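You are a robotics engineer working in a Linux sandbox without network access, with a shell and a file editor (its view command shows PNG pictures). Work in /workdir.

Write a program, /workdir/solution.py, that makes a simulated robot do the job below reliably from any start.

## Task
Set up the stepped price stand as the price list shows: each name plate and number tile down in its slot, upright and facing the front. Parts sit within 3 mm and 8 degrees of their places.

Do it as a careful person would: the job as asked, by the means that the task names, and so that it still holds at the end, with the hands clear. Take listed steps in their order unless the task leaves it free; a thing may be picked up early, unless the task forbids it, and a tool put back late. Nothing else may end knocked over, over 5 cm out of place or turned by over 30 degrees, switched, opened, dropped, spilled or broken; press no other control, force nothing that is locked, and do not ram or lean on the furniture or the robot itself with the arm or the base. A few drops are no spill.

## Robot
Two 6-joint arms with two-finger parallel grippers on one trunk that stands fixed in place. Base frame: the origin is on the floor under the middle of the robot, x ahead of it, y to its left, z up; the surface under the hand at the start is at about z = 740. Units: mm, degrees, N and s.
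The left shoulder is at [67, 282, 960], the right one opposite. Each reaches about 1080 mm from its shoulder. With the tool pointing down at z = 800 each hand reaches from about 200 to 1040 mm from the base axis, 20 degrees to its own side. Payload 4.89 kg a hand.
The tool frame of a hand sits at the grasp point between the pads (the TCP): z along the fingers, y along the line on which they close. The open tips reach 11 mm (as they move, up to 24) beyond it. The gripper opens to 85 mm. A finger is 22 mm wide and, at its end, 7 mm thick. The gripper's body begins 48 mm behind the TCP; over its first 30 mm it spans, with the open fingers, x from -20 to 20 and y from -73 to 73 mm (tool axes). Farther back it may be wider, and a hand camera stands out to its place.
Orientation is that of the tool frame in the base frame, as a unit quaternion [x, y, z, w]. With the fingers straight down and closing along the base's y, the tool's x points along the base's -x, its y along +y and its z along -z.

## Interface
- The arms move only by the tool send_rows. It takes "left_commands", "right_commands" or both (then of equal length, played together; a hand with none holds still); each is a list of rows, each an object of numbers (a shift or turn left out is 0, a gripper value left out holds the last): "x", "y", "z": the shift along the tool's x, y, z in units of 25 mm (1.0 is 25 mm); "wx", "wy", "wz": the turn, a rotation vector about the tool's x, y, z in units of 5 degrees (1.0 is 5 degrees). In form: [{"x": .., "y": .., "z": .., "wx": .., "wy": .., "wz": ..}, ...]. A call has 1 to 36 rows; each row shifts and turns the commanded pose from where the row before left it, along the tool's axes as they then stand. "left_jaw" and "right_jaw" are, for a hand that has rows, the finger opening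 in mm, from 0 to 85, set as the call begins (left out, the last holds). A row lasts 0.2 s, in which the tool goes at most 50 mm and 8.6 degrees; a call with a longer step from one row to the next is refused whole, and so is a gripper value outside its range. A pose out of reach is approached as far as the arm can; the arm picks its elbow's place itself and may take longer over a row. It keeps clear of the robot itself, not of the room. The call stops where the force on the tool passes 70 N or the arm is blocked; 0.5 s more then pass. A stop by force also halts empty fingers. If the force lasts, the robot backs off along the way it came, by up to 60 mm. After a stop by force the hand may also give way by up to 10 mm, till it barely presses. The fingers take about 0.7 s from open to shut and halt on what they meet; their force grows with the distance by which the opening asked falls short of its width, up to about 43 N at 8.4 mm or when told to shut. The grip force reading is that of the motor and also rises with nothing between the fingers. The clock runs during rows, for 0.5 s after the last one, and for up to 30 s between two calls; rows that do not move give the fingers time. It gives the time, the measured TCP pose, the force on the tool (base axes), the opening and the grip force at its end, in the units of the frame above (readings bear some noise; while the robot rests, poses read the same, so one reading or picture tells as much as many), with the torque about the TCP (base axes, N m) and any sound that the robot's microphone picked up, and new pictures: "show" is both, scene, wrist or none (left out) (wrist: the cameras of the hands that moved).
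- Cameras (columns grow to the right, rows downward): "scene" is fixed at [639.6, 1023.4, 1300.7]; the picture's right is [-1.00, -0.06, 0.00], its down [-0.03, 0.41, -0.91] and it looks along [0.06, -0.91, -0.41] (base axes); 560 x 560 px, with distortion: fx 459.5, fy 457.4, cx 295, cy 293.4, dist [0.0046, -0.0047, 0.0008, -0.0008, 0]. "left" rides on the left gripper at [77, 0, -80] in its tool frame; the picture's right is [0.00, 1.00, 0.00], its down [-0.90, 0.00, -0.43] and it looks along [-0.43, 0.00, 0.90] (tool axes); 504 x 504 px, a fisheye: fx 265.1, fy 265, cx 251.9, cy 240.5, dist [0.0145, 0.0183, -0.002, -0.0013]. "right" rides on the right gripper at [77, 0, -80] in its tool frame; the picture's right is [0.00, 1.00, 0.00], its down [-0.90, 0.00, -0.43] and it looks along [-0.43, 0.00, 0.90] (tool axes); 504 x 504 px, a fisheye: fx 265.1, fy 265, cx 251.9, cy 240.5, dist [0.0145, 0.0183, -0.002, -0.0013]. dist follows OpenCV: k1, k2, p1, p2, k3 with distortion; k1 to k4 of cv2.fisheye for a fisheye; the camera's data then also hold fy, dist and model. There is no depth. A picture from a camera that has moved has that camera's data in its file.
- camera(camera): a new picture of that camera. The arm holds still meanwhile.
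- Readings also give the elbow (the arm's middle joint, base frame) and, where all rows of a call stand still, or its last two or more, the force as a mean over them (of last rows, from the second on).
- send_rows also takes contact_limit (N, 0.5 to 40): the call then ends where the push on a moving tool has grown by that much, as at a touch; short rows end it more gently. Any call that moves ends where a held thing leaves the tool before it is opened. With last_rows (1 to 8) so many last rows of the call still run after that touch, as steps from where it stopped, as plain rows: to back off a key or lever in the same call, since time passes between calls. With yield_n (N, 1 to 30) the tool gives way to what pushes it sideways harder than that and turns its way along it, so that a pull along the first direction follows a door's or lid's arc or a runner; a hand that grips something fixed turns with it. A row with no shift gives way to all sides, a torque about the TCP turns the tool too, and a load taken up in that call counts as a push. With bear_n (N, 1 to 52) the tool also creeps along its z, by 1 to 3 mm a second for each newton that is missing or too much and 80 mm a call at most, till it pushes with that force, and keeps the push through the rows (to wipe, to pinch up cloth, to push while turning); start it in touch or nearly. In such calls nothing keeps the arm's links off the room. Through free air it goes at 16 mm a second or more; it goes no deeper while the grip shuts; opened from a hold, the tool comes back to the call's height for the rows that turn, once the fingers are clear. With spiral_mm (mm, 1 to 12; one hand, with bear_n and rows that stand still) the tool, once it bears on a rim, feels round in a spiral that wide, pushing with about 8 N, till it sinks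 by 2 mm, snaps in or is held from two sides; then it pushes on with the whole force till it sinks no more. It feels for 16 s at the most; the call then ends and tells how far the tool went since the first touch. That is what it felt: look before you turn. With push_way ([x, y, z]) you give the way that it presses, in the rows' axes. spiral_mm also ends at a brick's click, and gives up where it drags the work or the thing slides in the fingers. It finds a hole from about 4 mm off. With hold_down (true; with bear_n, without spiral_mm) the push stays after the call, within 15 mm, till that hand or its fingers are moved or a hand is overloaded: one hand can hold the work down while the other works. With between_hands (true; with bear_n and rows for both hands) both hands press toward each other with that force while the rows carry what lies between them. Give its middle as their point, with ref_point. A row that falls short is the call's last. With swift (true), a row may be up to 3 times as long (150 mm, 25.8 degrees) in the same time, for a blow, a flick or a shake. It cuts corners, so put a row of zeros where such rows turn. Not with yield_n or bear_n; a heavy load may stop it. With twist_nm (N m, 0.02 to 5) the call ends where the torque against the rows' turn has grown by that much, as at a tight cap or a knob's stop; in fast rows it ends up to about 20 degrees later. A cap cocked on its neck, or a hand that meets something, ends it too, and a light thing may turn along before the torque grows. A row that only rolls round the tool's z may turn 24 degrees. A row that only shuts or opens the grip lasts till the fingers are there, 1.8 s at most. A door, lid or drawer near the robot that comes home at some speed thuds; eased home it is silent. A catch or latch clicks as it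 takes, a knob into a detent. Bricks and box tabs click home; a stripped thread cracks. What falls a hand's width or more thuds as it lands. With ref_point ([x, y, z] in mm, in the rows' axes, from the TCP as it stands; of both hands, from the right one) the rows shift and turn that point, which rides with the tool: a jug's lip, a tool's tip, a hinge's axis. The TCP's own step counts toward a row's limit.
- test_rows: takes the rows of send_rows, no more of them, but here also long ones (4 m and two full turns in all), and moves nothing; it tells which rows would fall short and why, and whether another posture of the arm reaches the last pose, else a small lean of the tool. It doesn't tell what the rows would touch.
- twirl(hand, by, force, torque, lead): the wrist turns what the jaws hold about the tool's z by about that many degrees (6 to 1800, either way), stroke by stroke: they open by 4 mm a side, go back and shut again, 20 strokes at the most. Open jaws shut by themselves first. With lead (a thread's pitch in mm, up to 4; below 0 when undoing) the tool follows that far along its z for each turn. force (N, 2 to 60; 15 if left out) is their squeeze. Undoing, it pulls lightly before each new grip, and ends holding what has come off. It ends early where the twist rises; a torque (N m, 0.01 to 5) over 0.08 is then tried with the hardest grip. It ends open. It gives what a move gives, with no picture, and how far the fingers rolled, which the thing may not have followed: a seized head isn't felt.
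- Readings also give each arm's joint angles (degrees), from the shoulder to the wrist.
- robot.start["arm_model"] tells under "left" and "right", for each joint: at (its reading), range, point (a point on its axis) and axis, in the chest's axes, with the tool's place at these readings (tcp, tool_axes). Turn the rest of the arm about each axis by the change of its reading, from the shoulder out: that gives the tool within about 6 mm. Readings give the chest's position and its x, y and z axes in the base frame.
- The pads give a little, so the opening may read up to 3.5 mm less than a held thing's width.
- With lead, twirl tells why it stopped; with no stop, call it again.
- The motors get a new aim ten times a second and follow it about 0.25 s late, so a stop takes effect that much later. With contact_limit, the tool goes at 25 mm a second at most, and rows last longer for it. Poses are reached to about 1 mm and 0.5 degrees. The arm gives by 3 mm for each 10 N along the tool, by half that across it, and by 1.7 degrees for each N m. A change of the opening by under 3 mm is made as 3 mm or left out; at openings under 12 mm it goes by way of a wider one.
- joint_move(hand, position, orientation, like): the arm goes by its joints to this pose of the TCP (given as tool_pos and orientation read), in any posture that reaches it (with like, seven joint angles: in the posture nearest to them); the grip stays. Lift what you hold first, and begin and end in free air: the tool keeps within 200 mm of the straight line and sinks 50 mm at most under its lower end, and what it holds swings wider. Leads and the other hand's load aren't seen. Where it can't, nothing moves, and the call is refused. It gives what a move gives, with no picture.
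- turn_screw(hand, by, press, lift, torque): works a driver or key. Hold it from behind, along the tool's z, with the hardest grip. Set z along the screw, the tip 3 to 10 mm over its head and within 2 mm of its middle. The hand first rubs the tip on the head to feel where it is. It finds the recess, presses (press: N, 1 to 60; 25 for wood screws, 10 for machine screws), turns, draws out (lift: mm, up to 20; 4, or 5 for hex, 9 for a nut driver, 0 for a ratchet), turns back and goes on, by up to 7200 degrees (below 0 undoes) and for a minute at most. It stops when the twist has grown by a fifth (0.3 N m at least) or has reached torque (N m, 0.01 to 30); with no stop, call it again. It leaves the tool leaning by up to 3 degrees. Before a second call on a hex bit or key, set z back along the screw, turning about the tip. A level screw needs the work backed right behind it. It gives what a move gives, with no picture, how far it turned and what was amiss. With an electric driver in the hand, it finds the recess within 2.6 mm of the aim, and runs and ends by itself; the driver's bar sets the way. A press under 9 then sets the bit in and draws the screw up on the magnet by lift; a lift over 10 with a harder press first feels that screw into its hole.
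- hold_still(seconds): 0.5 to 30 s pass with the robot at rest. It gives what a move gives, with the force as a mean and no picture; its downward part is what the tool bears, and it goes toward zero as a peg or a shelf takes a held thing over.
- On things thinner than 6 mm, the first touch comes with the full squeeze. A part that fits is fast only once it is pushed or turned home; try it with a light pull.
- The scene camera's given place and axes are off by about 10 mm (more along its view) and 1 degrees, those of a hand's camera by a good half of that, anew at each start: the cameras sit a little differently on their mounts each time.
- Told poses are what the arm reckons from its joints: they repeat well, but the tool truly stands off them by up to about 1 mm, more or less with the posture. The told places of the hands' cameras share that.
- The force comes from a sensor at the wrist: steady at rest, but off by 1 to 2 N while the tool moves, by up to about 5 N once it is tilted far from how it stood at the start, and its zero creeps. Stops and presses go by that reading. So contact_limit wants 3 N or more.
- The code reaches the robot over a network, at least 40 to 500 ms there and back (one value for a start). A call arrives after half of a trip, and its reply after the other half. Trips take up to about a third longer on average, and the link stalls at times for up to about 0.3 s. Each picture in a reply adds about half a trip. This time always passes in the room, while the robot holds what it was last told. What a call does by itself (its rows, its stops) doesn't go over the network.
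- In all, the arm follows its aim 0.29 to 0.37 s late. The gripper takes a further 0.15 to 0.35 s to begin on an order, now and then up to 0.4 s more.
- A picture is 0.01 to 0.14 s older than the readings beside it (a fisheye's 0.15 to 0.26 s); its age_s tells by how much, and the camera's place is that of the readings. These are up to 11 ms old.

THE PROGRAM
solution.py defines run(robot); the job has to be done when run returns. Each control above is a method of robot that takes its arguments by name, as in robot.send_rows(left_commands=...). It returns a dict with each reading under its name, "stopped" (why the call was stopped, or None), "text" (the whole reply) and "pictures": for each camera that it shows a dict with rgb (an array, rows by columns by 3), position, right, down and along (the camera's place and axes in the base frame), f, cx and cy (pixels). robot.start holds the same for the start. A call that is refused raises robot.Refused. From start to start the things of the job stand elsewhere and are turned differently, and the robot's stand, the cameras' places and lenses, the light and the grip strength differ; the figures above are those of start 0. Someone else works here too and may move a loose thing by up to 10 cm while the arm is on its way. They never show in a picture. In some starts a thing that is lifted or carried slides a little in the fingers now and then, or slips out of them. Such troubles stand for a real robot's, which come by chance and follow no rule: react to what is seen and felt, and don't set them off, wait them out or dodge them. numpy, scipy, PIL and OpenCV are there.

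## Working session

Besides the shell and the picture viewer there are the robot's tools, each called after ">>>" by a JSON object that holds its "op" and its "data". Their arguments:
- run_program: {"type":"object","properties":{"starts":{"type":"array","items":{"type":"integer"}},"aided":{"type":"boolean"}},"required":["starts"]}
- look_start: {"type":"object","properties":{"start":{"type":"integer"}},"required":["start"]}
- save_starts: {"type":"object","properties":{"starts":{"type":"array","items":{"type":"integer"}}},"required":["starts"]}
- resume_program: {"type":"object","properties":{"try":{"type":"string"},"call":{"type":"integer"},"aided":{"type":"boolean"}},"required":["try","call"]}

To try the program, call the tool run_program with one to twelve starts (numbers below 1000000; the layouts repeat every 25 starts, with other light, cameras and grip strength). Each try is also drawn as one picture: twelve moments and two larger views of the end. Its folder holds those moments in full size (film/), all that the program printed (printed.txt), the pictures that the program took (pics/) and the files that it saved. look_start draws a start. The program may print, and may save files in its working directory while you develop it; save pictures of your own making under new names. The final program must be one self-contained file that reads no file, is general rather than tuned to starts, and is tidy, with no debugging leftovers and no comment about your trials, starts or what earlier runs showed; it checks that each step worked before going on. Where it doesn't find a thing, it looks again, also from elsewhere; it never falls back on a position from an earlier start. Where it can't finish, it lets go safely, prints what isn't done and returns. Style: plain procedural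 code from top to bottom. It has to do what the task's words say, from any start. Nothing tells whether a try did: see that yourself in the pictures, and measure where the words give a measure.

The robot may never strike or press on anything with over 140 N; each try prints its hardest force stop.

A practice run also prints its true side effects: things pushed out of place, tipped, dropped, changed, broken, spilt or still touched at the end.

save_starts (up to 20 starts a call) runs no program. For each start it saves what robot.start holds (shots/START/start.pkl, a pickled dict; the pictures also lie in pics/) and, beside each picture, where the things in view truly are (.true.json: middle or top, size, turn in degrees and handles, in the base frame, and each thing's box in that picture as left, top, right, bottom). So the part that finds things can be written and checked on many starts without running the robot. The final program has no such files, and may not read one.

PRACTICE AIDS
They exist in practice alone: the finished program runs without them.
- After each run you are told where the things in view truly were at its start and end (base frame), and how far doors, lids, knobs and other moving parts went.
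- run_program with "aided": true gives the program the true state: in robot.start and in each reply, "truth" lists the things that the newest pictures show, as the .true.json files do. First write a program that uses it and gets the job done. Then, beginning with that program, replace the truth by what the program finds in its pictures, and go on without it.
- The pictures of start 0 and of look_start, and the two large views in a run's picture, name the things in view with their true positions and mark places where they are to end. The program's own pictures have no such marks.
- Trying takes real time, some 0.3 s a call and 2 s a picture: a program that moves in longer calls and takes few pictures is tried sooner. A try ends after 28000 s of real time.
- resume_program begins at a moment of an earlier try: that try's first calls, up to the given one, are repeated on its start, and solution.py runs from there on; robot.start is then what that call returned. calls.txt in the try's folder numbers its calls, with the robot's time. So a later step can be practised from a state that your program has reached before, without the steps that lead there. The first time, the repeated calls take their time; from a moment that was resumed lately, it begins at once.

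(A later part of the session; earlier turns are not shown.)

```bash
cd /workdir && sed -n 330,352p src/a_model.py; cat src/c_motion.py src/d_survey.py
```

```text
def solve_arm(arm, tools):
    """For tool poses: the reach to spare, the wrist's angles and the boxes of the arm's links."""
    sideways, fingers = tools[:, :3, 0], tools[:, :3, 2]
    wrist = tools[:, :3, 3] - HAND * fingers - arm["base"]
    radius = np.maximum(norm(wrist[:, :2], axis=1), WRIST_OFFSET)
    heading = np.arctan2(wrist[:, 1], wrist[:, 0]) + arm["side"] * np.arcsin(WRIST_OFFSET / radius)
    ahead = np.column_stack([np.cos(heading), np.sin(heading), 0 * heading])
    across = np.cross(UP, ahead)
    link = unit(np.cross(fingers, across))
    far, high = dot(wrist - WRIST_LINK * link, ahead), wrist[:, 2] - WRIST_LINK * link[:, 2]
    span = np.hypot(far, high)
    heading, pitch, lean, roll = np.degrees([
        heading, np.arctan2(link[:, 2], dot(link, ahead)), np.arcsin(np.clip(dot(fingers, across), -1, 1)),
        np.arctan2(dot(np.cross(link, sideways), fingers), -dot(link, sideways))])
    easy = (far > 140) & (span > 230) & (pitch > -55) & (np.abs(lean) < 58) & (np.abs(roll) < 171)
    spare = np.where(easy, UPPER_ARM + FOREARM - span, -1.0)

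    bend = np.arccos(np.clip((UPPER_ARM ** 2 + span ** 2 - FOREARM ** 2) / (2 * UPPER_ARM * span), -1, 1))
    rise = np.arctan2(high, far) + bend
    fall = np.arctan2(high - UPPER_ARM * np.sin(rise), far - UPPER_ARM * np.cos(rise))
    shoulder = frame(arm["base"]) @ turned(2, heading) @ turned(1, -np.degrees(rise))
    elbow = shoulder @ frame((UPPER_ARM, 0, 0)) @ turned(1, np.degrees(rise - fall))
    hub = frame(wrist + arm["base"]) @ turned(2, heading) @ turned(1, -pitch)
# ---------------------------------------------------------------- moving

def note_readings(world, reply):
    for arm in world["arms"]:
        name = arm["name"]
        turn = Rotation.from_quat(reply[name + "_orientation"]).as_rotvec(degrees=True)
        arm.update(local=frame(reply[name + "_tool_pos"], turn), jaw=np.clip(reply[name + "_gripper_width"], 0, OPEN))
        if arm["part"] is not None and arm["jaw"] < 2.5:
            give_up_for_lost(arm["part"])
            arm["part"] = None


def give_up_for_lost(part):
    part["last_seen"] = pose_of(part)[:3, 3]
    attach(part, None, None)


def line(start, end, step):
    """Poses after start up to end, at most step mm apart."""
    change = twist(inv(start) @ end)
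    count = int(max(norm(change[:3]) / step, norm(change[3:]) / 7)) + 1
    return blend(start, end, np.arange(1, count + 1) / count)


def send(world, arm, poses, jaw=None, **options):
    """Take the tool through the poses, one row for each, till the robot stops. Gives the last reply."""
    if jaw is not None:
        options[arm["name"] + "_jaw"] = float(jaw)
    for first in range(0, len(poses), 36):
        rows = []
        for pose in poses[first:first + 36]:
            change = twist(inv(arm["aim"]) @ pose) / (25, 25, 25, 5, 5, 5)
            rows.append(dict(zip(("x", "y", "z", "wx", "wy", "wz"), change.round(5).tolist())))
            arm["aim"] = pose
        reply = world["robot"].send_rows(**{arm["name"] + "_commands": rows}, **options)
        note_readings(world, reply)
        strayed = norm(twist(inv(arm["aim"]) @ arm["local"])) > 6
        arm["aim"] = blend(arm["aim"], arm["local"], 1.0 if reply["stopped"] or strayed or "bear_n" in options else 0.2)
        if reply["stopped"]:
            break
    return reply


def take_view(world, arm):
    """A picture from where the hand is, once it has settled."""
    reply = send(world, arm, [arm["aim"]] * 2, show="wrist")
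    return make_view(world, arm, reply["pictures"][arm["name"]])


def fences(world):
    """Walls that keep the hands from going far beyond the things, into the unseen room."""
    located = [fixture for fixture in world["fixtures"] if is_located(fixture)]
    if len(located) < len(world["fixtures"]):
        return []
    points = np.vstack([apply(fixture["local"], fixture["edges"][:, :3]) for fixture in located])
    shoulders = np.array([arm["base"] for arm in world["arms"]])
    walls = []
    for side in on_table(world["racks"][0]["local"]) @ turned(2, [0, 90, 180, 270]):
        limit = apply(inv(side), points)[:, 0].max() + 110
        if apply(inv(side), shoulders)[:, 0].max() + 600 < limit:
            walls.append(side @ box((limit + 200, 0, 0), (200, 2000, 2000)))
    return walls


def leeway(world):
    """The room that the stand could take up if someone shifted it, as a list of boxes."""
    stand = world["stand"]
    return [stand["local"] @ box((0, 0, 0), (252, 190, 145))] if is_located(stand) else []


def obstacles_for(world, arm, without=None):
    boxes, colours = known_boxes(world, without)
    other = next(each for each in world["arms"] if each is not arm)
    trunk = box((0, 0, 520), (120, 160, 520))
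    return np.concatenate([grown(boxes, np.where(colours == UNKNOWN, 10, 0)), [trunk, *fences(world)],
                           grown(arm_boxes(other, other["park"]), 20)])


def free_poses(arm, tools, shape, obstacles, margin, reach=SPARE_REACH):
    """Which tool poses are in reach, with the links and the shape (boxes in the tool frame) clear of obstacles."""
    if not len(tools):
        return np.zeros(0, bool)
    spare, _, links = solve_arm(arm, tools)
    free = spare > reach
    free[free] = clearance(links[free, 1:], obstacles, 10) >= 10
    free[free] = clearance(tools[free, None] @ shape, obstacles, margin) >= margin
    return free


def lifted_to(arm, pose, height):
    """The pose raised to that height, and drawn toward the shoulder as far as the reach asks."""
    inward = unit((arm["base"] - pose[:3, 3]) * (1, 1, 0))
    poses = frame(np.outer(np.arange(0, 200, 10), inward) + UP * max(0.0, height - pose[2, 3])) @ pose
    return poses[np.argmax(solve_arm(arm, poses)[0] > SPARE_REACH / 2)]


def find_route(world, arm, goal):
    """The lowest way to the goal that rises, crosses clear of everything and sinks; None if there is none."""
    start, part = arm["aim"], arm["part"]
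    obstacles = obstacles_for(world, arm, part)
    hand = hand_boxes(arm["jaw"], 1.0)
    load = np.zeros((0, 4, 4)) if part is None else part["local"] @ part["boxes"]
    for height in np.arange(max(start[2, 3], goal[2, 3]), TABLE + 650, 20):
        ends = np.array([lifted_to(arm, pose, height) for pose in (start, goal)])
        places, angles = ends[:, :3, 3], solve_arm(arm, ends)[1]
        count = int(max(norm(places[1] - places[0]) / 35, np.abs(angles[1] - angles[0]).sum() / 8)) + 1
        share = np.arange(1, count + 1)[:, None] / count
        crossing = wrist_pose(*(each[0] + share * (each[1] - each[0]) for each in (places, angles)))
        rise, sink = line(start, ends[0], 25), line(ends[1], goal, 25)
        if (free_poses(arm, crossing[:-1], np.r_[hand, grown(load, 12)], [*obstacles, *leeway(world)], 20, 0).all()
                and free_poses(arm, rise, hand, obstacles, 0, 0).all()
                and free_poses(arm, sink, np.r_[hand, grown(load, 2)], obstacles, 0, 0).all()):
            return np.concatenate([rise, crossing, sink])
    return None


def travel(world, arm, goal):
    """Move the hand to the goal, with the other arm parked. Gives False if it doesn't get there."""
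    for other in world["arms"]:
        if other is not arm:
            park(world, other)
    route = find_route(world, arm, goal)
    if route is None:
        return False
    arm["parked"] = False
    return not send(world, arm, route)["stopped"]


def park(world, arm):
    if not arm["parked"]:
        route = find_route(world, arm, arm["park"])
        if route is None or send(world, arm, route)["stopped"]:
            raise RuntimeError(f"the {arm['name']} arm can't get out of the way")
        arm["parked"] = True


def look_at(world, points, offset, arms=None, roll=None, lowest=TABLE):
    """A view of the points from as near to their middle plus offset as a hand gets.

    roll asks for an angle of the wrist's last joint, lowest for a least height of the tool.
    """
    random, count = world["random"], 20000
    strays = random.normal(size=(count, 3)) * random.uniform(0, 0.7, (count, 1)) ** 2
    leans = random.normal(size=(count, 3)) * (20, 20, 0)
    tools = frame(turn=leans) @ pointing_down((0, 0, 0), random.uniform(-180, 180, count))
    tools[:, :3, 3] = points.mean(0) + offset + strays * norm(offset) - tools[:, :3, :3] @ CAMERA_PLACE
    rays = unit(apply(inv(tools @ camera_mount()), points[::len(points) // 24 + 1]))
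    missed = (rays[..., 2] < 0.66) | (rays[..., 1] > 0.07)
    costs = 250 * norm(strays, axis=1) + 0.4 * norm(leans, axis=1) + 200 * missed.mean(1) - 60 * rays[..., 2].mean(1)
    choices = []
    for arm in arms or [arm for arm in world["arms"] if arm["part"] is not None] or world["arms"]:
        spare, angles, _ = solve_arm(arm, np.concatenate([tools, [arm["aim"]]]))
        turning = 0.06 * np.abs(angles[:-1, 3] - angles[-1, 3]) if roll is None else np.abs(angles[:-1, 3] - roll)
        total = np.where((spare[:-1] > SPARE_REACH) & (tools[:, 2, 3] > lowest), costs + turning, np.inf)
        best = np.argsort(total)[:400]
        best = best[free_poses(arm, tools[best], hand_boxes(OPEN, 1.0), obstacles_for(world, arm), 40)]
        choices += [(total[index] + 80 * arm["parked"], tools[index], arm) for index in best[:4]]
    for cost, tool, arm in sorted(choices, key=lambda choice: choice[0]):
        if np.isfinite(cost) and travel(world, arm, tool):
            if arm["part"] is None and arm["jaw"] < OPEN - 5:
                send(world, arm, [arm["aim"]], jaw=OPEN)
            return take_view(world, arm)
    raise RuntimeError("no hand gets to a place to look from")


# ---------------------------------------------------------------- finding the things

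def outline_points(body):
    return apply(pose_of(body), body["edges"][:, :3])


def confidence(world, views, fixture, tolerance=1.5):
    """How well the views bear out a fixture and the parts in it; 0 if they don't show it."""
    groups = [[fixture]] + ([parts_in(fixture)] if len(parts_in(fixture)) > 2 else [])
    shares = [agreement(world, views, bodies, tolerance, 20) for bodies in groups]
    return min((share for share in shares if share is not None), default=0.0)


def recognise(world, view, fixture, centre, radius, headings):
    """Fit a fixture to a close view that shows it within radius of centre. Gives False if it isn't there."""
    results = []
    for pose in guess_fixture(world, [view], fixture, centre, radius, headings)[:8]:
        fixture["local"], view["local"] = pose, view["told"]
        fit(world, [view], [fixture] + parts_in(fixture), [standing(fixture, 30), wobbling(view)], ROUGH_TO_FINE)
        results.append((confidence(world, [view], fixture), on_table(fixture["local"]), view["local"]))
    score, fixture["local"], view["local"] = max(results, key=lambda result: result[0], default=(0, None, None))
    if score < 0.6:
        fixture["local"], view["local"] = None, view["told"]
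    return is_located(fixture)


def locate(world, views, fixture):
    """Seek a fixture in the views, and try the likeliest places with a look from a safe height."""
    headings, tried = np.arange(0, 360, 15), []
    for guess in guess_fixture(world, views, fixture, np.array([500, 0]), 1000, headings):
        place = guess[:3, 3]
        if len(tried) < 3 and all(norm(place - other) > 120 for other in tried):
            tried.append(place)
            offset = 420 * UP - place * (0.2, 0.2, 0)
            views.append(look_at(world, apply(guess, fixture["edges"][:, :3]), offset, lowest=TABLE + 330))
            if recognise(world, views[-1], fixture, place, 120, headings):
                return


def find_fixtures(world):
    """Look over the table, from more and more places, till the list, the racks and the stand are found."""
    views = [make_view(world, arm, world["robot"].start["pictures"][arm["name"]]) for arm in world["arms"]]
    for tilt, arm in itertools.product((15, 30, 0), world["arms"]):
        for outward_shift in (-280, 270):
            place = arm["base"] + (550, arm["side"] * outward_shift, 240)
            if travel(world, arm, pointing_down(place, 180, tilt)):
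                views.append(take_view(world, arm))
        for fixture in world["fixtures"]:
            if not is_located(fixture):
                locate(world, views, fixture)
        if all(is_located(fixture) for fixture in world["fixtures"]):
            return
    missing = [fixture["name"] for fixture in world["fixtures"] if not is_located(fixture)]
    raise RuntimeError("can't find the " + " and the ".join(missing))


def find_again(world, fixture):
    """Find a fixture that may have been moved, looking from higher and higher up. Gives how far it has moved."""
    before, fixture["local"] = fixture["local"], None
    points = apply(before, fixture["edges"][:, :3])
    for height, roll in ((330, None), (420, -90), (420, 90), (500, 0)):
        offset = height * UP - before[:3, 3] * (0.12, 0.12, 0)
        view = look_at(world, points, offset, roll=roll, lowest=max(TABLE + 250, points[:, 2].max() + 110))
        if recognise(world, view, fixture, before[:3, 3], height / 2, yaw_of(before) + np.arange(-45, 46, 15)):
            return norm(outline_points(fixture) - points, axis=1).max()
    fixture["local"] = before
    raise RuntimeError(f"can't find the {fixture['name']} again")


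def holders_in_place(world, view, nearest=None):
    """Refit the holder nearest to the hand, and check the others. If one was moved, find it and give False."""
    for holder in reversed(world["holders"]):
        before = holder["local"]
        if holder is nearest:
            fit(world, [view], [holder] + parts_in(holder), [standing(holder, 2)], (7, 5, 3, 2, 1.5))
        tolerance, least, needed = (2.0, 10, 0.6) if holder is nearest else (4.0, 120, 0.4)
        share = agreement(world, [view], [holder] + parts_in(holder), tolerance, least)
        if share is not None and share < (0.15 if holder["just_found"] else needed):
            holder["local"] = before
            holder["just_found"] = find_again(world, holder) < 4
            return False
    return True


def calibrate(world, arm):
    """Find how the hand's camera sits on its mount, from views of the nearest holders with the wrist turned round."""
    holders = sorted(world["holders"], key=lambda holder: abs(norm(holder["local"][:2, 3] - arm["base"][:2]) - 550))
    for _ in range(2):
        arm["calibrated"] = True
        views = [look_at(world, outline_points(holders[number]), 290 * UP, [arm], roll)
                 for number, roll in ((0, -140), (0, -50), (1, -10), (0, 50), (0, 140))]
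        unknowns = [standing(fixture, 10) for fixture in world["fixtures"]] + [wobbling(view) for view in views]
        unknowns.append((arm["mount"], camera_mount(), spread(5, 5, 5, 0.6, 0.6, 0.6)))
        bodies = [body for body in world["fixtures"] + world["parts"] if is_located(body)]
        fit(world, views, bodies, unknowns, (16, 12) + ROUGH_TO_FINE)
        if confidence(world, views, holders[0]) > 0.65:
            return
        arm["calibrated"], arm["mount"]["local"] = False, camera_mount()
        for holder in holders:
            find_again(world, holder)
    raise RuntimeError(f"the {arm['name']} camera's views don't agree with each other")


# ---------------------------------------------------------------- reading

def flat_picture(world, views, pose, half, body):
    """The green channel of a rectangle (x right, y up) at 1 px a mm, from the view that shows it largest, or None."""
    x, y = np.meshgrid(np.arange(2 - half[0], half[0] - 1.9), np.arange(half[1] - 2, 1.9 - half[1], -1))
    points = apply(pose, np.stack([x, y, 0 * x], axis=-1))
    picture, largest = None, 0.0
    for view in views:
        sight = camera_of(view)[:3, 3] - pose[:3, 3]
        size = (sight @ pose[:3, 2] - 0.25 * norm(sight)) / norm(sight) ** 3
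        if size > largest and unhidden(world, view, points[::3, ::3].reshape(-1, 3), body).mean() > 0.93:
            picture, largest = sample(view["rgb"], project(view, points))[..., 1], size
    return picture


def ink_in(picture):
    """How much darker than the paper around it each pixel is."""
    paper = cv2.morphologyEx(cv2.GaussianBlur(picture, (0, 0), 0.8), cv2.MORPH_CLOSE, np.ones((13, 13)))
    return np.maximum(0.96 - (picture + 1) / (paper + 1), 0)


def ink_on(world, views, part):
    """The print on the upper piece of a part's front; None if no view shows it."""
    picture = flat_picture(world, views, pose_of(part) @ frame((0, -3, 8), (90, 0, 0)), (part["size"][0], 18), part)
    return None if picture is None else ink_in(picture)


def is_printed(ink):
    return ink is not None and (ink > 0.15).mean() > 0.05


def likeness(ink, other, scales):
    """Best squared correlation of one print, shifted and enlarged by any of the scales, with another."""
    if not is_printed(ink) or not is_printed(other):
        return 0.0
    field = cv2.GaussianBlur(np.pad(other, 20), (0, 0), 0.7)
    patterns = [cv2.GaussianBlur(cv2.resize(ink, None, fx=scale, fy=scale), (0, 0), 0.9) for scale in scales]
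    best = max(cv2.matchTemplate(field, pattern, cv2.TM_CCORR).max() / norm(pattern) for pattern in patterns)
    return (best / norm(field)) ** 2


def slant(fixture, attempt, distance):
    """Offset for a look at a fixture's front, from another side at each attempt."""
    return (fixture["local"] @ turned(2, (0, 25, -25)[attempt % 3]))[:3, :3] @ unit(np.array([0, -1, 1.1])) * distance


def read_rack(world, rack, attempt):
    """Note the print of each part in the rack, and with it which side is the rack's front."""
    parts = parts_in(rack)
    if attempt == 0 and rack["local"][:3, 1] @ rack["local"][:3, 3] < 0:
        rack["local"] = rack["local"] @ turned(2, 180)
    for _ in range(2):
        views = [look_at(world, np.vstack([outline_points(part) for part in row]), slant(rack, attempt, 200))
                 for row in np.reshape(parts, (len(RACK_ROWS), -1))]
        fit(world, views, [rack] + parts, [standing(rack, 5)] + [wobbling(view) for view in views], ROUGH_TO_FINE)
        if (agreement(world, views, parts, 2.5) or 0) < 0.5:
            find_again(world, rack)
            return
        for part in parts:
            part["ink"] = ink_on(world, views, part)
        if sum(is_printed(part["ink"]) for part in parts) > len(parts) / 3:
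            return
        rack["local"] = rack["local"] @ turned(2, 180)


def read_list(world, attempt):
    """The print in each filled cell of the list, as {number of the stand's slot: signature}; None if not all show."""
    sheet = world["list"]
    corners = [apply(pose, np.array([[-half[0], -half[1], 0], [half[0], half[1], 0]])) for pose, half in sheet["cells"]]
    views, unread = [], corners[::len(STAND_COLUMNS)]
    for rise in (0, 0, 70, 150):
        views.append(look_at(world, apply(sheet["local"], np.vstack(unread)), slant(sheet, attempt, 240) + rise * UP))
        fit(world, views, [sheet], [standing(sheet, 10)] + [wobbling(view) for view in views], ROUGH_TO_FINE)
        if confidence(world, views, sheet, 2.5) < 0.5:
            find_again(world, sheet)
            return None
        pictures = [flat_picture(world, views, sheet["local"] @ pose, half, sheet) for pose, half in sheet["cells"]]
        unread = [points for points, picture in zip(corners, pictures) if picture is None]
        if not unread:
            paper = np.array([np.percentile(picture, 80) for picture in pictures])
            return {number: ink_in(pictures[number]) for number in np.flatnonzero(paper > 0.55 * np.median(paper))}
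    return None


def read_jobs(world):
    """Which part belongs in which slot, as (part, slot): the plates first, and lower steps before higher ones."""
    slots, parts = world["stand"]["slots"], world["parts"]
    for attempt in range(4):
        for rack in reversed(world["racks"]):
            read_rack(world, rack, attempt)
        cells = read_list(world, attempt)
        if cells:
            scales = np.arange(1.05, 1.45, 0.015)
            scores = np.array([[likeness(part["ink"], ink, scales) if part["size"] == slots[number]["size"] else -1.0
                                for part in parts] for number, ink in cells.items()])
            rows, columns = linear_sum_assignment(scores, maximize=True)
            if np.all(scores[rows, columns] > np.maximum(0.7, scores.max(1) - 0.1)):
                jobs = [(parts[column], slots[number]) for number, column in zip(cells, columns)]
                return sorted(jobs, key=lambda job: job[0]["size"] != PLATE)
    raise RuntimeError("can't match the parts with the price list")
```

```bash
cd /workdir && cat src/e_lost.py src/e_plan.py src/f_handle.py src/g_run.py
```

```text
# ---------------------------------------------------------------- finding a lost part

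def seek_part(world, views, part, radius):
    for slot in [slot for holder in world["holders"] for slot in holder["slots"] if slot["part"] is None]:
        if slot["size"] == part["size"]:
            attach(part, slot["parent"], slot["local"], slot)
            if (agreement(world, views, [part], 2.5) or 0) > 0.7:
                return True
    attach(part, None, None)
    return False


def look_around(world, place, height, lean, bearings):
    """Views of a place from several sides."""
    points = place + np.array([(x, y, 0) for x in (-0.3, 0.3) for y in (-0.3, 0.3)]) * height
    return [look_at(world, points, turned(2, bearing)[:3, :3] @ (lean, 0, height)) for bearing in bearings]


def find_part(world, part):
    views = look_around(world, part["last_seen"] * (1, 1, 0) + (0, 0, TABLE + 20), 290, 120, (45, 135, 225, 315))
    return seek_part(world, views, part, 200)


# ---------------------------------------------------------------- planning grips

def make_grasps(size):
    """Ways to hold a part: the tool's poses in the part's frame, the widths held, the pad areas used, and costs."""
    def anchors(half):
        return (-9, -2, 2, 9) if half < 5 else np.linspace(7 - half, half - 7, int(half // 8) * 2 + 1)

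    pad = np.array([(x, 0, -z) for x in np.arange(-10, 11, 2) for z in np.arange(1, 37, 2)])
    found = []
    for closing in (np.eye(4), turned(2, 90), turned(0, 90)):
        half = np.abs(size @ closing[:3, :3]).round()
        width, by_faces = 2 * half[1], half[1] == size[1]
        if width + SLACK > OPEN:
            continue
        places = frame([(x, 0, z) for x in anchors(half[0]) for z in anchors(half[2])])
        turns = (turned(1, np.arange(0, 360, 15))[:, None] @ turned(2, [0, 180])).reshape(-1, 4, 4)
        corners = frame([(0, 0, 0)] if by_faces else [(-11, 0, 0), (11, 0, 0)])
        tips = (closing @ places[:, None, None] @ turns[:, None] @ corners).reshape(-1, 4, 4)
        points = apply(tips, pad)
        touching = np.all(np.abs(points) < size, axis=-1)
        area = 4.0 * touching.sum(1)
        lever = norm((points * touching[..., None]).sum(1), axis=1) / np.maximum(touching.sum(1), 1)
        tools = tips @ frame((0, 0, -tip_reach(width)))
        good = (area > (110 if by_faces else 18)) & ~touching[:, pad[:, 2] < -34].any(1)
        good[good] = clearance(tools[good, None] @ hand_boxes(width + SLACK), [box((0, 0, 0), size)], 3) >= 3
        cost = 300 / np.sqrt(area[good]) + 0.2 * lever[good] + (0 if by_faces else 20)
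        found.append((tools[good], np.full(good.sum(), width), area[good], cost))
    return dict(zip(("pose", "width", "area", "cost"), map(np.concatenate, zip(*found))))


def backed(tools, distance):
    """Tool pose(s) drawn back from a grip, as steeply as the pads' plane lets them."""
    closing = tools[..., :3, 1]
    return frame(distance * unit(UP - closing * closing[..., 2:])) @ tools


def grasp_costs(world, arm, part, place, most_lean=48):
    """What each grasp costs with the part at this pose; inf where the hand can't get in and out."""
    grasps, obstacles = world["grasps"][part["size"]], obstacles_for(world, arm, part)
    tools = place @ grasps["pose"]
    lean = np.degrees(np.arccos(np.clip(-tools[:, 2, 2], -1, 1)))
    costs = np.where(lean < most_lean, grasps["cost"] / 2 + lean ** 2 / 100, np.inf)
    for width in np.unique(grasps["width"]):
        opened, shut = hand_boxes(width + SLACK, 1.0), hand_boxes(width, 1.0)
        for poses, shape, margin, price in ((tools, shut, 0, np.inf), (tools, opened, 0, np.inf),
                                            (raised(tools, HOVER), shut, 0, np.inf),
                                            *((backed(tools, way), opened, 0, np.inf) for way in (15, 35, HOVER)),
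                                            (tools, opened, 3, 10.0)):
            left = np.flatnonzero(np.isfinite(costs) & (grasps["width"] == width))
            costs[left[~free_poses(arm, poses[left], shape, obstacles, margin)]] += price
    return costs + 0.02 * np.abs(solve_arm(arm, tools)[1][:, 3])


def grasp_of(world, part, number):
    return {key: values[number] for key, values in world["grasps"][part["size"]].items()}


def rest_in(slot):
    """A rest is a node where a part can be put down, depth mm deep in a slot."""
    return {"parent": slot["parent"], "local": slot["local"], "slot": slot, "depth": slot["depth"]}


def spare_rests(world, part):
    """Where a part can wait for a new grip: in an empty rack slot any way round, or lying flat on top of one."""
    rests, obstacles = [], known_boxes(world, part)[0]
    for slot in [slot for rack in world["racks"] for slot in rack["slots"]]:
        if slot["part"] is None or slot["part"] is part:
            floor = slot["local"] @ frame((0, 0, -slot["size"][2]))
            for facing, quarter in itertools.product((0, 180), (0, 90, 180, 270)):
                wide, high = part["size"][::-2] if quarter % 180 else part["size"][::2]
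                if wide <= slot["size"][0]:
                    rests.append(dict(rest_in(slot), local=floor @ frame(high * UP, facing * UP) @ turned(1, quarter)))
                flat = floor @ frame((slot["depth"] + part["size"][1]) * UP, quarter * UP) @ turned(0, 90 + facing)
                if clearance((raised(slot["parent"]["local"] @ flat, 9) @ part["boxes"])[None], obstacles, 8) >= 8:
                    rests.append({"parent": slot["parent"], "local": flat, "slot": None, "depth": 0.0})
    return rests


def plan_move(world, part, slot):
    """The first move, as (arm, grasp, rest), of a short chain that brings the part into the slot; None if none does."""
    rests = [part, rest_in(slot)] + spare_rests(world, part)
    poses = np.array([pose_of(rest) for rest in rests])
    remaining = 1 + np.arccos(np.clip(poses[:, 2, 2], -1, 1)) / 1.5 + [0.5 * (not rest["slot"]) for rest in rests]
    remaining[1] = 0
    grasps = world["grasps"][part["size"]]
    firm = (grasps["width"] == 2 * part["size"][1]) & (grasps["area"] > 220)
    costs, reached = {}, {0: None}
    queue = [(1 + remaining[target], 1, 0, target) for target in range(1, len(rests))]
    heapq.heapify(queue)
    while queue and len(costs) < 150:
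        _, steps, origin, target = heapq.heappop(queue)
        if target in reached:
            continue
        for number in {origin, target} - set(costs):
            costs[number] = np.array([grasp_costs(world, arm, part, poses[number])
                                      + 5 * arm["parked"] + 10 * (not arm["calibrated"]) for arm in world["arms"]])
        if np.isinf(costs[0]).all():
            return None
        total = costs[origin] + costs[target] + np.where(firm | (target != 1), 0, np.inf)
        if np.isfinite(total.min()):
            arm, grasp = np.unravel_index(total.argmin(), total.shape)
            reached[target] = reached[origin] or (world["arms"][arm], grasp_of(world, part, grasp), rests[target])
            if target == 1:
                return reached[target]
            for onward in range(1, len(rests)):
                way = norm(poses[onward, :3, 3] - poses[target, :3, 3]) / 2000
                heapq.heappush(queue, (steps + 0.6 + remaining[onward] + way, steps + 1, target, onward))
    return None


# ---------------------------------------------------------------- handling

def approach(world, arm, goal, holder):
    """Go to a pose over the holder, with a look before sinking near the stand. Gives the view from there, or None."""
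    stops = [goal]
    if goal[2, 3] < TABLE + 210 and clearance((goal @ hand_boxes(arm["jaw"]))[None], leeway(world), 20) < 20:
        stops.insert(0, lifted_to(arm, goal, TABLE + 230))
    for stop in stops:
        if not travel(world, arm, stop):
            return None
        view = take_view(world, arm)
        if not holders_in_place(world, view, holder):
            return None
    for each in world["holders"]:
        each["just_found"] = False
    return view


def part_in_place(world, views, part):
    """Refit a resting part, and tell whether it is there."""
    if part["slot"] is None:
        unknown = part, part["local"], spread(1, 1, 1, 1, 1, 1)
    else:
        axes = block_diag(*[(inv(part["local"]) @ part["slot"]["local"])[:3, :3]] * 2)
        unknown = part, part["local"], axes @ spread(1.0, 0.3, 0.1, 0.3, 0.1, 0.2) @ axes.T
    fit(world, views, [part], [unknown], (6, 4, 3, 2))
    share = agreement(world, views, [part], 2.0)
    return share is None or share > 0.4


def measure_in_hand(world, view, part):
    """Find how far the held part has slid and turned between the pads."""
    gripped = part["local"]
    down = unit(-pose_of(part)[2, :3] * (1, 0, 1))
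    results = []
    for slide in np.arange(0, 31, 3.0):
        expected = part["local"] = gripped @ frame(slide * down)
        doubt = spread(0.5 + slide / 15, 0.3, 0.5 + slide / 15, 0.3, 0.5 + slide / 6, 0.3)
        doubt[:3, :3] += 9 * np.outer(down, down)
        fit(world, [view], [part], [(part, expected, doubt)], (5, 3, 2, 1.5))
        results.append(((agreement(world, [view], [part], 1.0) or 0.0) - slide / 300, part["local"]))
    score, part["local"] = max(results, key=lambda result: result[0])
    if score < 0.4:
        part["local"] = gripped
    return score


def grip(world, arm, part, grasp):
    """Look at the part from just above it, go down and shut the fingers on it. Gives True if they hold it."""
    if not arm["calibrated"]:
        calibrate(world, arm)
    send(world, arm, [arm["aim"]], jaw=grasp["width"] + SLACK)
    view = approach(world, arm, backed(pose_of(part) @ grasp["pose"], HOVER), part["parent"])
    if view is None:
        return False
    if part_in_place(world, [view], part):
        tool = pose_of(part) @ grasp["pose"]
        near = backed(tool, HOVER - 12)
        reply = send(world, arm, np.concatenate([line(arm["aim"], near, 5), line(near, tool, 5)]), contact_limit=10)
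        if not reply["stopped"]:
            send(world, arm, [arm["aim"]], jaw=0)
            if abs(arm["jaw"] - grasp["width"]) < 3.6:
                attach(part, arm, grasp_pose_kept(arm, part, grasp))
                arm["part"] = part
                return True
        let_go(world, arm, grasp["width"])
    give_up_for_lost(part)
    return False


def grasp_pose_kept(arm, part, grasp):
    """The part's pose in the tool: squared and centred by the pads, but along them where it stood."""
    local = inv(grasp["pose"])
    local[[0, 2], 3] = (inv(arm["local"]) @ pose_of(part))[[0, 2], 3]
    return local


def let_go(world, arm, width):
    """Open the fingers from that width and draw them back."""
    arm["part"] = None
    send(world, arm, [arm["aim"]], jaw=width + SLACK)
    send(world, arm, line(arm["aim"], backed(arm["aim"], HOVER), 16))


def height_over(part, rest):
    return pose_of(part)[2, 3] - pose_of(rest)[2, 3]


def put_down(world, arm, rest, width):
    """Carry the held part to the rest, feel it home and let go. Gives False if it is still held or got lost."""
    part = arm["part"]
    for _ in range(6):
        if arm["part"] is None:
            break
        view = approach(world, arm, raised(pose_of(rest) @ inv(part["local"]), HOVER), rest["parent"])
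        if view is None or arm["part"] is None:
            continue
        measure_in_hand(world, view, part)
        tool = pose_of(rest) @ inv(part["local"])
        above = raised(tool, max(height_over(part, rest) - 8, rest["depth"] + 10))
        send(world, arm, np.concatenate([line(arm["aim"], above, 4), line(above, raised(tool, -2), 4)]), contact_limit=12)
        if arm["part"] is not None and rest["depth"] and 4 < height_over(part, rest) < rest["depth"] + 8:
            send(world, arm, [arm["aim"]] * 3, bear_n=8, spiral_mm=4, push_way=(-arm["aim"][2, :3]).tolist())
        if arm["part"] is not None and height_over(part, rest) < 3 + rest["depth"] / 3:
            attach(part, rest["parent"], rest["local"], rest["slot"])
            let_go(world, arm, width)
            if not part_in_place(world, [take_view(world, arm)], part):
                give_up_for_lost(part)
            return True
    return False


def slide_rack(world, rack, goal):
    """Take a rack by one of the parts in it and slide it to the goal. Gives True if it moved there."""
    start, choices = rack["local"], []
    way = unit(goal[:3, 3] - start[:3, 3])
    for arm, part in itertools.product(world["arms"], parts_in(rack)):
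        grasps = world["grasps"][part["size"]]
        lever = np.cross(apply(pose_of(part), grasps["pose"][:, :3, 3]) - start[:3, 3], way)[:, 2]
        total = np.where(grasps["area"] > 400, 0.4 * np.abs(lever) + 20 * arm["parked"], np.inf)
        for rack["local"] in (goal, start):
            total = total + grasp_costs(world, arm, part, pose_of(part))
        choices.append((total.min(), arm, part, grasp_of(world, part, total.argmin())))
    cost, arm, part, grasp = min(choices, key=lambda choice: choice[0], default=(np.inf, None, None, None))
    if np.isinf(cost):
        return False
    slot, local = part["slot"], part["local"]
    if not grip(world, arm, part, grasp):
        return False
    send(world, arm, line(arm["aim"], on_table(goal) @ inv(on_table(rack["local"])) @ arm["aim"], 5), contact_limit=30)
    rack["local"] = on_table(arm["local"] @ inv(grasp["pose"]) @ inv(local))
    attach(part, rack, local, slot)
    let_go(world, arm, grasp["width"])
    find_again(world, rack)
    return norm(rack["local"][:2, 3] - goal[:2, 3]) < 15


def draw_near(world, part):
    """Slide the rack of a part that is out of reach toward the robot, no farther than need be."""
    rack, start = part["parent"], part["parent"]["local"]
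    others = np.concatenate([fixture["local"] @ fixture["boxes"] for fixture in world["fixtures"] if fixture is not rack])
    room = clearance((start @ rack["boxes"])[None], others, 20)[0] - 1
    choices = []
    for aside, forward in itertools.product((-20, 0, 20, 40), (20, 40, 60, 80, 100)):
        goal = rack["local"] = rack["home"] @ frame((-aside * np.sign(start[:3, 0] @ start[:3, 3]), -forward, 0))
        if clearance(line(start, goal, 10)[:, None] @ rack["boxes"], others, 20).min() >= room:
            cost = min(grasp_costs(world, arm, part, pose_of(part)).min() for arm in world["arms"])
            choices.append((cost + 0.25 * np.hypot(aside, forward), goal))
    rack["local"] = start
    cost, goal = min(choices, key=lambda choice: choice[0], default=(np.inf, None))
    return np.isfinite(cost) and slide_rack(world, rack, goal)


def put_racks_back(world):
    """Return each rack that was drawn near, as far as a hand reaches."""
    for rack, share in itertools.product(world["racks"], (1.0, 0.9, 0.8, 0.65)):
        if rack["drawn"] and norm(rack["local"][:2, 3] - rack["home"][:2, 3]) > 15:
            slide_rack(world, rack, blend(on_table(rack["local"]), rack["home"], share))


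def set_part(world, part, slot):
    """Bring a part into its slot from wherever it is. Gives True once it is there."""
    for _ in range(10):
        if not is_located(part) and not find_part(world, part):
            return False
        if part["slot"] is slot:
            return True
        move = plan_move(world, part, slot)
        if move is None:
            rack = part["parent"]
            if part["slot"] is None or rack is world["stand"]:
                return False
            if not rack["drawn"]:
                rack.update(drawn=True, home=on_table(rack["local"]))
            if not draw_near(world, part):
                return False
            continue
        arm, grasp, rest = move
        if grip(world, arm, part, grasp):
            send(world, arm, line(arm["aim"], raised(arm["aim"], HOVER), 12))
            put_down(world, arm, rest, grasp["width"])
            if arm["part"] is not None:
                raise RuntimeError("a part doesn't go into its slot")
    return False


def make_world(robot):
    sheet, stand = make_price_list(), make_stand()
    racks = [make_rack("tile", TILE, WHITE, 5, 53.0), make_rack("plate", PLATE, YELLOW, 2, 135.0)]
    world = {"robot": robot, "list": sheet, "stand": stand, "racks": racks, "holders": racks + [stand],
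             "fixtures": [sheet] + racks + [stand], "parts": parts_in(racks[0]) + parts_in(racks[1]),
             "arms": [make_arm(robot.start, "left", 1), make_arm(robot.start, "right", -1)],
             "grasps": {size: make_grasps(size) for size in (TILE, PLATE)}, "random": np.random.default_rng(0)}
    note_readings(world, robot.start)
    for arm in world["arms"]:
        arm["aim"] = arm["local"]
    return world


def run(robot):
    world = make_world(robot)
    find_fixtures(world)
    calibrate(world, next(arm for arm in world["arms"] if not arm["parked"]))
    jobs = read_jobs(world)
    for part, slot in jobs:
        if part["size"] == TILE:
            put_racks_back(world)
        set_part(world, part, slot)
    for arm in world["arms"]:
        park(world, arm)
```

```bash
cd /workdir && cat dev/harness.py dev/more.py; cat tmp/off.py tmp/t10.py tmp/vs.py tmp/ed.py; python3 tmp/sm.py '012_*'; ls runs/012_start3 | head -30
```

```text
# ======== development harness (not part of the final program)
import pickle as _pk, time as _tm, builtins as _bi, traceback as _tb, os as _os
np.set_printoptions(suppress=True, precision=2, linewidth=200)
_log = open('log.txt', 'w')
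class _S: pass
_S.depth = 0; _S.calls = []; _S.views = 0; _S.last = None; _S.world = None; _S.hook = None
def _p(*a): _bi.print('  ' * _S.depth + ' '.join(str(x) for x in a), file=_log, flush=True)
def _sh(x):
    if isinstance(x, dict):
        if 'fixtures' in x: return ''
        if 'label' in x: return x['label']
        if 'name' in x: return x['name']
        if 'told' in x: return 'view%s' % x.get('n')
        if 'depth' in x and 'local' in x: return 'rest(%s %s)' % (x['parent']['name'], twist(x['local']).round())
        if 'width' in x and 'pose' in x: return 'grasp(%s %s)' % (x['width'], twist(x['pose']).round())
        return 'dict%d' % len(x)
    if isinstance(x, np.ndarray):
        if x.shape == (4, 4): return str(twist(x).round(1))
        return str(x.round(2)) if x.size <= 6 else 'arr%s' % (x.shape,)
    if isinstance(x, (list, tuple)): return '[' + ','.join(_sh(y) for y in x) + ']' if len(x) < 7 else 'list%d' % len(x)
    if isinstance(x, (float, np.floating)): return '%.2f' % x
    return str(x)
def _wrap(name, post=None, brief=False):
    if name not in globals(): return
    f = globals()[name]
    def g(*a, **k):
        head = name + ' ' + ' '.join(_sh(x) for x in a) + ' ' + ' '.join('%s=%s' % (n, _sh(x)) for n, x in k.items())
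        if not brief: _p('>', head)
        _S.depth += 1; t = _tm.process_time()
        try: r = f(*a, **k)
        finally: _S.depth -= 1
        _p('<', head if brief else name, '=', _sh(r), post(r, *a, **k) if post else '', 't=%.0f cpu=%.1f' % (_S.last['time'], _tm.process_time() - t))
        return r
    globals()[name] = g
class _Rec:
    def __init__(s, r): s.r = r; s.start = r.start; s.Refused = r.Refused; _S.last = r.start; _S.calls.append(('start', {}, r.start))
    def __getattr__(s, n):
        def f(**k):
            r = _S.hook(s.r, n, k) if _S.hook else getattr(s.r, n)(**k)
            _S.calls.append((n, k, r))
            if 'time' in r: _S.last = r
            if r.get('truth'): _S.truth = r['truth']
            if r.get('stopped') or r.get('heard') or 'bear_n' in k:
                h = 'left' if 'left_commands' in k else 'right'
                _p('! call', len(_S.calls) - 1, 'SPIRAL' if 'spiral_mm' in k else '', (r.get('stopped') or '')[:70], r.get('heard') or '', r[h + '_tool_pos'], r[h + '_force'], r[h + '_gripper_width'])
            return r
        return f
def _snap(world, tag, **extra):
    w = {k: v for k, v in world.items() if k not in ('robot', 'grasps')}
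    _pk.dump((w, extra), open('snap_%s.pkl' % tag, 'wb'))
def _draw(w, v, tag=''):
    z = 2
    im = cv2.resize(np.clip(v['rgb'] * 1.2, 0, 255).astype('u1'), None, fx=z, fy=z, interpolation=cv2.INTER_CUBIC)
    B = [b for b in w['fixtures'] + w['parts'] if is_located(b)]
    e = visible_edges(w, v, B)[0] if B else []
    if len(e):
        m, _ = measure_edges(v, e, 2)
        for p, k in zip(project(v, e[:, :3]), m): cv2.circle(im, tuple(int(q) for q in np.rint((p + .5) * z - .5)), 1 if abs(k) < 1.5 else 2, (0, 255, 0) if abs(k) < 1.5 else (255, 0, 255), -1)
    cv2.putText(im, '%s %s' % (v.get('n'), tag), (5, 25), 0, .8, (0, 255, 0), 2)
    cv2.imwrite('v%03d.jpg' % v.get('n', 999), im[:, :, ::-1], [cv2.IMWRITE_JPEG_QUALITY, 88])
_S.pending = []
def _flush(w, tag=''):
    for v in _S.pending: _draw(w, v, tag)
    _S.pending = []
    return ''
_tv = take_view
def take_view(world, arm):
    v = _tv(world, arm); v['n'] = len(_S.calls) - 1; _S.pending.append(v); return v
def _fx(w): return ' | '.join('%s %s' % (f['name'], twist(f['local'])[[0, 1, 2, 5]].round(1)) for f in w['fixtures'] if is_located(f))
_NAMES = list('000112345567899') + ['CHOPP', 'QUILO', 'COXINHA', 'X-SALADA', 'MARMITEX', 'PASTEL']
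_WANT = ['COXINHA', None, '7', '2', '5', 'X-SALADA', '1', '3', '8', '0', 'MARMITEX', '1', '9', '5', '0', 'QUILO', '6', '4', '9', '0']
def _jobs(r, w):
    _flush(w)
    got = [None] * 20
    for part, slot in r: got[[s is slot for s in w['stand']['slots']].index(True)] = part['label'].split('#')[0]
    return 'READ_OK' if got == _WANT else 'READ_WRONG %s' % got
def _cells(r, w, *a):
    _flush(w, 'list')
    if not r or any(p['ink'] is None for p in w['parts']): return ''
    good, margin = [], []
    for n, ink in r.items():
        s = [(likeness(p['ink'], ink, np.arange(1.05, 1.45, 0.015)), p['label'].split('#')[0] == _WANT[n]) for p in w['parts'] if p['size'] == w['stand']['slots'][n]['size']]
        good.append(min([x for x, ok in s if ok], default=-1)); margin.append(good[-1] - max(x for x, ok in s if not ok))
    return 'LIKE min %.2f margin %.2f' % (min(good), min(margin))
def _world(r, *a):
    _S.world = r
    for i, (p, n) in enumerate(zip(r['parts'], _NAMES)): p['label'] = '%s#%d' % (n, i)
    return ''
def _true(part):
    T = [t for t in getattr(_S, 'truth', []) if sorted(t['size']) == sorted(2 * x for x in part['size'])]
    if not T or not is_located(part): return ''
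    P = pose_of(part); t = min(T, key=lambda t: norm(t['centre'] - P[:3, 3])); d = P[:3, :3].T @ (t['centre'] - P[:3, 3])
    return 'TRUE-est %s tilt %s/%.1f' % (d.round(1), t['tilt'], np.degrees(np.arccos(min(1, P[2, 2])))) if norm(d) < 28 else ''
_wrap('make_world', _world, True)
_wrap('confidence', None, True)
_wrap('look_at', lambda r, w, p, o, *a, **k: '%s stray %s lean %.0f' % (r['arm']['name'], (camera_of(r)[:3, 3] - p.mean(0) - o).round(), np.degrees(np.arccos(min(1, -r['local'][2, 2])))), True)
_wrap('locate', lambda r, w, *a: _flush(w, 'locate') + _fx(w))
_wrap('find_again')
_wrap('calibrate', lambda r, w, a: _flush(w, 'cal') + 'MOUNT %s %s' % (twist(inv(camera_mount()) @ a['mount']['local']), _fx(w)))
_wrap('read_rack', lambda r, w, *a: _flush(w, 'rack') + _fx(w))
_wrap('read_list', _cells)
_wrap('read_jobs', _jobs)
if _os.path.exists('/workdir/dev/more.py'): exec(open('/workdir/dev/more.py').read())
_run = run
def run(robot):
    if robot.start.get('truth'): _p('TRUTH', [(t['name'][:12], t['centre'], t['yaw']) for t in robot.start['truth'] if t['name'][:11] in ('stepped pri', 'number four', 'burger name')])
    try: _run(_Rec(robot))
    except Exception: _p(_tb.format_exc()); print('EXC', _tb.format_exc()[-300:])
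    finally:
        if _S.world: _flush(_S.world); _snap(_S.world, 'end')
        _pk.dump(_S.calls, open('calls.pkl', 'wb'))
_wrap('set_part', lambda r, w, p, s: _flush(w) + _true(p))
_wrap('plan_move', None, True)
_wrap('grip', lambda r, w, a, p, g: _flush(w, 'grip') + 'jaw %.1f lean %.0f' % (a['jaw'], np.degrees(np.arccos(min(1, -a['local'][2, 2])))), True)
_wrap('put_down', None, True)
_wrap('part_in_place', lambda r, w, v, p: _flush(w, 'part') + '%s %s' % (_sh(agreement(w, v, [p], 2.0)), _true(p)), True)
_mih = measure_in_hand
def measure_in_hand(world, view, part):
    a = pose_of(part); r = _mih(world, view, part)
    _p('INHAND', _sh(view), _sh(r), twist(inv(a) @ pose_of(part)).round(1), _true(part)); _flush(world, 'hand')
    _S.hands.append((view['n'], view['arm']['name'], view['arm']['mount']['local'], inv(view['arm']['local']) @ a, part['label'], [f['local'] for f in world['fixtures']], [pose_of(p) if is_located(p) else None for p in world['parts']]))
    _pk.dump(_S.hands, open('hands.pkl', 'wb'))
    return r
_S.hands = []
_wrap('find_part', lambda r, w, p: _flush(w, 'find') + _true(p))
_wrap('slide_rack', lambda r, w, *a: _fx(w))
_wrap('draw_near')
_sp = seek_part
def seek_part(world, views, part, *a):
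    _snap(world, 'lost%d' % len(_S.calls), views=views, part=part, truth=getattr(_S, 'truth', None)); return _sp(world, views, part, *a)
_hip = holders_in_place
def holders_in_place(world, view, nearest=None):
    r = _hip(world, view, nearest)
    _p('HOLD', _sh(view), r, *['[%s] %s %s  = %s' % (int(view['local'][2, 3]), h['name'], '2.00' if h is nearest else 'far', _sh(agreement(world, [view], [h] + parts_in(h), *((2.0, 10) if h is nearest else (4.0, 120))))) for h in world['holders']])
    return r
import pickle,glob,time,json,sys
exec(''.join(open(f).read() for f in sorted(glob.glob('/workdir/src/*.py'))))
np.set_printoptions(suppress=True,precision=2,linewidth=200)
def truth(i):
    T=json.load(open(f'/workdir/shots/{i%25}/pics/000_scene.true.json'))['things'];d={}
    for t in T: d.setdefault(t['name'],frame((*t['centre'][:2],740),(0,0,t['yaw'])))
    return [d['number four tile']@frame((0,200,0)),d['number four tile'],d['burger name plate']@frame((-67.5,0,0)),d['stepped price stand']]
class Fake:
    Refused=ValueError
    def __init__(q,s): q.start=s;q.r=dict(s)
    def send_rows(q,**k):
        h='left' if 'left_commands' in k else 'right'
        P=frame(q.r[h+'_tool_pos'],Rotation.from_quat(q.r[h+'_orientation']).as_rotvec(degrees=True))
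        for r in k[h+'_commands']:
            v=np.array(list(r.values()));assert norm(v[:3])<2 and norm(v[3:])*5<8.6,v
            P=P@frame(v[:3]*25,v[3:]*5)
        q.r[h+'_tool_pos']=P[:3,3];q.r[h+'_orientation']=Rotation.from_matrix(P[:3,:3]).as_quat();q.r['stopped']=None
        if h+'_jaw' in k: q.r[h+'_gripper_width']=max(k[h+'_jaw'],6)
        return q.r
_G={}
_mg=make_grasps
def make_grasps(s):
    if s not in _G: _G[s]=_mg(s)
    return _G[s]
def layout(i):
    w=make_world(Fake(pickle.load(open(f'/workdir/shots/{i%25}/start.pkl','rb'))))
    for f,t in zip(w['fixtures'],truth(i)): f['local']=t
    w['arms'][0]['calibrated']=True;park(w,w['arms'][1])
    N=list('000112345567899')+['CHOPP','QUILO','COXINHA','X-SALADA','MARMITEX','PASTEL']
    W=['COXINHA',None,'7','2','5','X-SALADA','1','3','8','0','MARMITEX','1','9','5','0','QUILO','6','4','9','0'];jobs=[]
    for p,n in zip(w['parts'],N): p['label']=n
    for s,n in zip(w['stand']['slots'],W):
        if n: k=N.index(n);N[k]='';jobs.append((w['parts'][k],s))
    return w,sorted(jobs,key=lambda j:j[0]['size']!=PLATE)
def lean(T): return np.degrees(np.arccos(min(1,-T[2,2])))
def draw(w,v,bodies,z=2,gain=1.2):
    im=cv2.resize(np.clip(v['rgb']*gain,0,255).astype('u1'),None,fx=z,fy=z,interpolation=cv2.INTER_CUBIC)
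    e,_=visible_edges(w,v,bodies)
    if len(e):
        m,_=measure_edges(v,e,2)
        for p,k in zip(project(v,e[:,:3]),m): cv2.circle(im,tuple(int(q) for q in np.rint((p+.5)*z-.5)),2 if z>2 else 1,(0,255,0) if abs(k)<1.5 else (255,0,255),-1)
    return im
def sheet(ims,n,f='/workdir/tmp/a.png'):
    ims=list(ims)
    while len(ims)%n: ims.append(ims[0]*0)
    cv2.imwrite(f,np.vstack([np.hstack(ims[r:r+n]) for r in range(0,len(ims),n)])[:,:,::-1])
def load(run,tag='end'):
    w,x=pickle.load(open(f'/workdir/runs/{run}/snap_{tag}.pkl','rb'));w['grasps']={s:make_grasps(s) for s in (TILE,PLATE)}
    return w,x
def calls(run): return pickle.load(open(f'/workdir/runs/{run}/calls.pkl','rb'))
def viewof(w,C,n):
    r=C[n][2]
    for a in w['arms']: a['part']=None
    note_readings(w,r);h=list(r['pictures'])[0];v=make_view(w,w['arms'][h=='right'],r['pictures'][h]);v['n']=n;return v
exec(open('tmp/off.py').read())
t=time.time();print({s:[(x,(make_grasps(s)['width']==x).sum()) for x in (6,30,52)] for s in (TILE,PLATE)},time.time()-t)
out=[]
def grip(w,a,p,g):
    a['calibrated']=True;send(w,a,[a['aim']],jaw=16)
    T=pose_of(p)@g['pose']
    if not travel(w,a,backed(T,HOVER)): out.append('NOROUTE1');return False
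    send(w,a,line(a['aim'],T,20),jaw=0);attach(p,a,inv(g['pose']));a['part']=p
    out.append('%s%s%d'%(p['label'][:2],'.' if a['side']>0 else 'R',round(lean(T))));return True
def put_down(w,a,r,width):
    p=a['part'];T=pose_of(r)@inv(p['local'])
    if not travel(w,a,raised(T,HOVER)): out.append('NOROUTE2')
    send(w,a,line(a['aim'],T,20));attach(p,r['parent'],r['local'],r['slot']);let_go(w,a,width)
def find_again(w,r): out.append(str(twist(inv(r['home'])@r['local'])[:2].round()))
for i in eval(sys.argv[1]):
    w,jobs=layout(i);out.clear();t=time.time()
    for p,s in jobs:
        if p['size']==TILE: put_racks_back(w)
        if not set_part(w,p,s): out.append('FAIL'+p['label'])
    print(i,' '.join(x for x in out if not x.endswith('.0')),round(time.time()-t),flush=True)
import sys,cv2,numpy as np
# usage: vs.py cols size run:idx,idx ...
n=int(sys.argv[1]);z=int(sys.argv[2]);ims=[]
for a in sys.argv[3:]:
    r,ii=a.split(':')
    for i in ii.split(','):
        im=cv2.imread(f'/workdir/runs/{r}/v{int(i):03d}.jpg')
        if z<0: im=im[504+z//2:504-z//2,504+z//2:504-z//2].copy();cv2.putText(im,r[4:]+' '+i,(4,16),0,.55,(0,255,0),1)
        else: im=cv2.resize(im,(z,z),interpolation=cv2.INTER_AREA)
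        ims.append(im)
while len(ims)%n: ims.append(ims[0]*0)
cv2.imwrite('/workdir/tmp/a.png',np.vstack([np.hstack(ims[r:r+n]) for r in range(0,len(ims),n)]))
def ed(f,*pairs):
    f='/workdir/'+f;s=open(f).read()
    for a,b in zip(pairs[::2],pairs[1::2]):
        assert a in s,('missing',f,a[:80])
        s=s.replace(a,b)
    open(f,'w').write(s)
012_start23 ['READ_OK'] [('0.86', '0.12')] conf [0.59, 0.64, 0.87, 0.28] part 0.76 set 19 / 19 spiral 1 again 0 4 lost 0  952 
     123:1.00 x0.2 z-4.2 r0.0 err[0] ; 153:0.99 x0.1 z-6.2 r0.5 err[-0.0, 0.4, 0.7] 0/0.7
012_start26 ['READ_OK'] [('0.92', '0.11')] conf [0.66, 0.69, 0.94, 0.68] part 0.93 set 19 / 19 spiral 0 again 0 0 lost 0  729 
     80:1.00 x-0.4 z2.4 r-0.1 err[0.1, 0.6, -2.4] 0/0.1; 94:1.00 x-0.5 z2.5 r-0.2 err[-0.1, 0.3, -1.6] 0/0.5
012_start3 ['READ_OK'] [('0.92', '0.11')] conf [0.36, 0.86, 0.73, 0.7] part 0.41 set 18 / 19 spiral 1 again 0 6 lost 2  944 
     196:0.79 x0.6 z-18.9 r-1.1 err[-3.8, 0.3, -3.2] 6/1.3; 295:0.99 x0.1 z-3.4 r-0.1 err[0] ; 393:0.99 x-0.2 z-6.3 r0.2 err[-0.2, 1.1, -1.2] 0/0.6
012_start51 ['READ_OK'] [('0.84', '0.11')] conf [0.7, 0.43, 0.84, 0.76] part 0.86 set 19 / 19 spiral 1 again 0 2 lost 1  806 
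     50:1.00 x0.4 z-4.6 r-0.2 err[0] ; 221:0.77 x-0.7 z-20.9 r0.4 err[2.2, -1.1, -3.0] 6/0.2; 285:0.68 x-0.1 z-16.5 r-0.5 err[0.9, -1.4, -0.6] 1/0.3
012_start7 ['READ_OK'] [('0.93', '0.11')] conf [0.34, 0.47, 0.73, 0.64] part 0.76 set 19 / 19 spiral 2 again 0 10 lost 0  989 
     74:1.00 x0.5 z-2.2 r0.0 err[-0.7, -0.8, 2.7] 0/0.2; 113:0.99 x1.7 z-2.0 r-0.1 err[-0.0, -0.7, 2.0] 0/0.3; 268:0.94 x1.4 z-17.0 r1.2 err[0.4, -1.0, 0.1] 1/1.3; 352:0.79 x0.2 z-3.1 r-0.0 err[0.8, -0.6, 3.1] 0/0.2
012_start9 ['READ_OK'] [('0.93', '0.11')] conf [0.62, 0.87, 0.61, 0.68] part 0.92 set 19 / 19 spiral 0 again 0 3 lost 0  824 
     107:0.89 x0.2 z-3.1 r-0.2 err[1.9, -0.2, 3.7] 0/0.4
calls.pkl
calls.txt
film
film.png
hands.pkl
log.txt
pics
printed.txt
snap_end.pkl
snap_lost350.pkl
snap_lost368.pkl
solution.py
v003.jpg
v005.jpg
v007.jpg
v009.jpg
v011.jpg
v013.jpg
v015.jpg
v017.jpg
v019.jpg
v021.jpg
v023.jpg
v026.jpg
v028.jpg
v030.jpg
v032.jpg
v034.jpg
v036.jpg
v038.jpg
```

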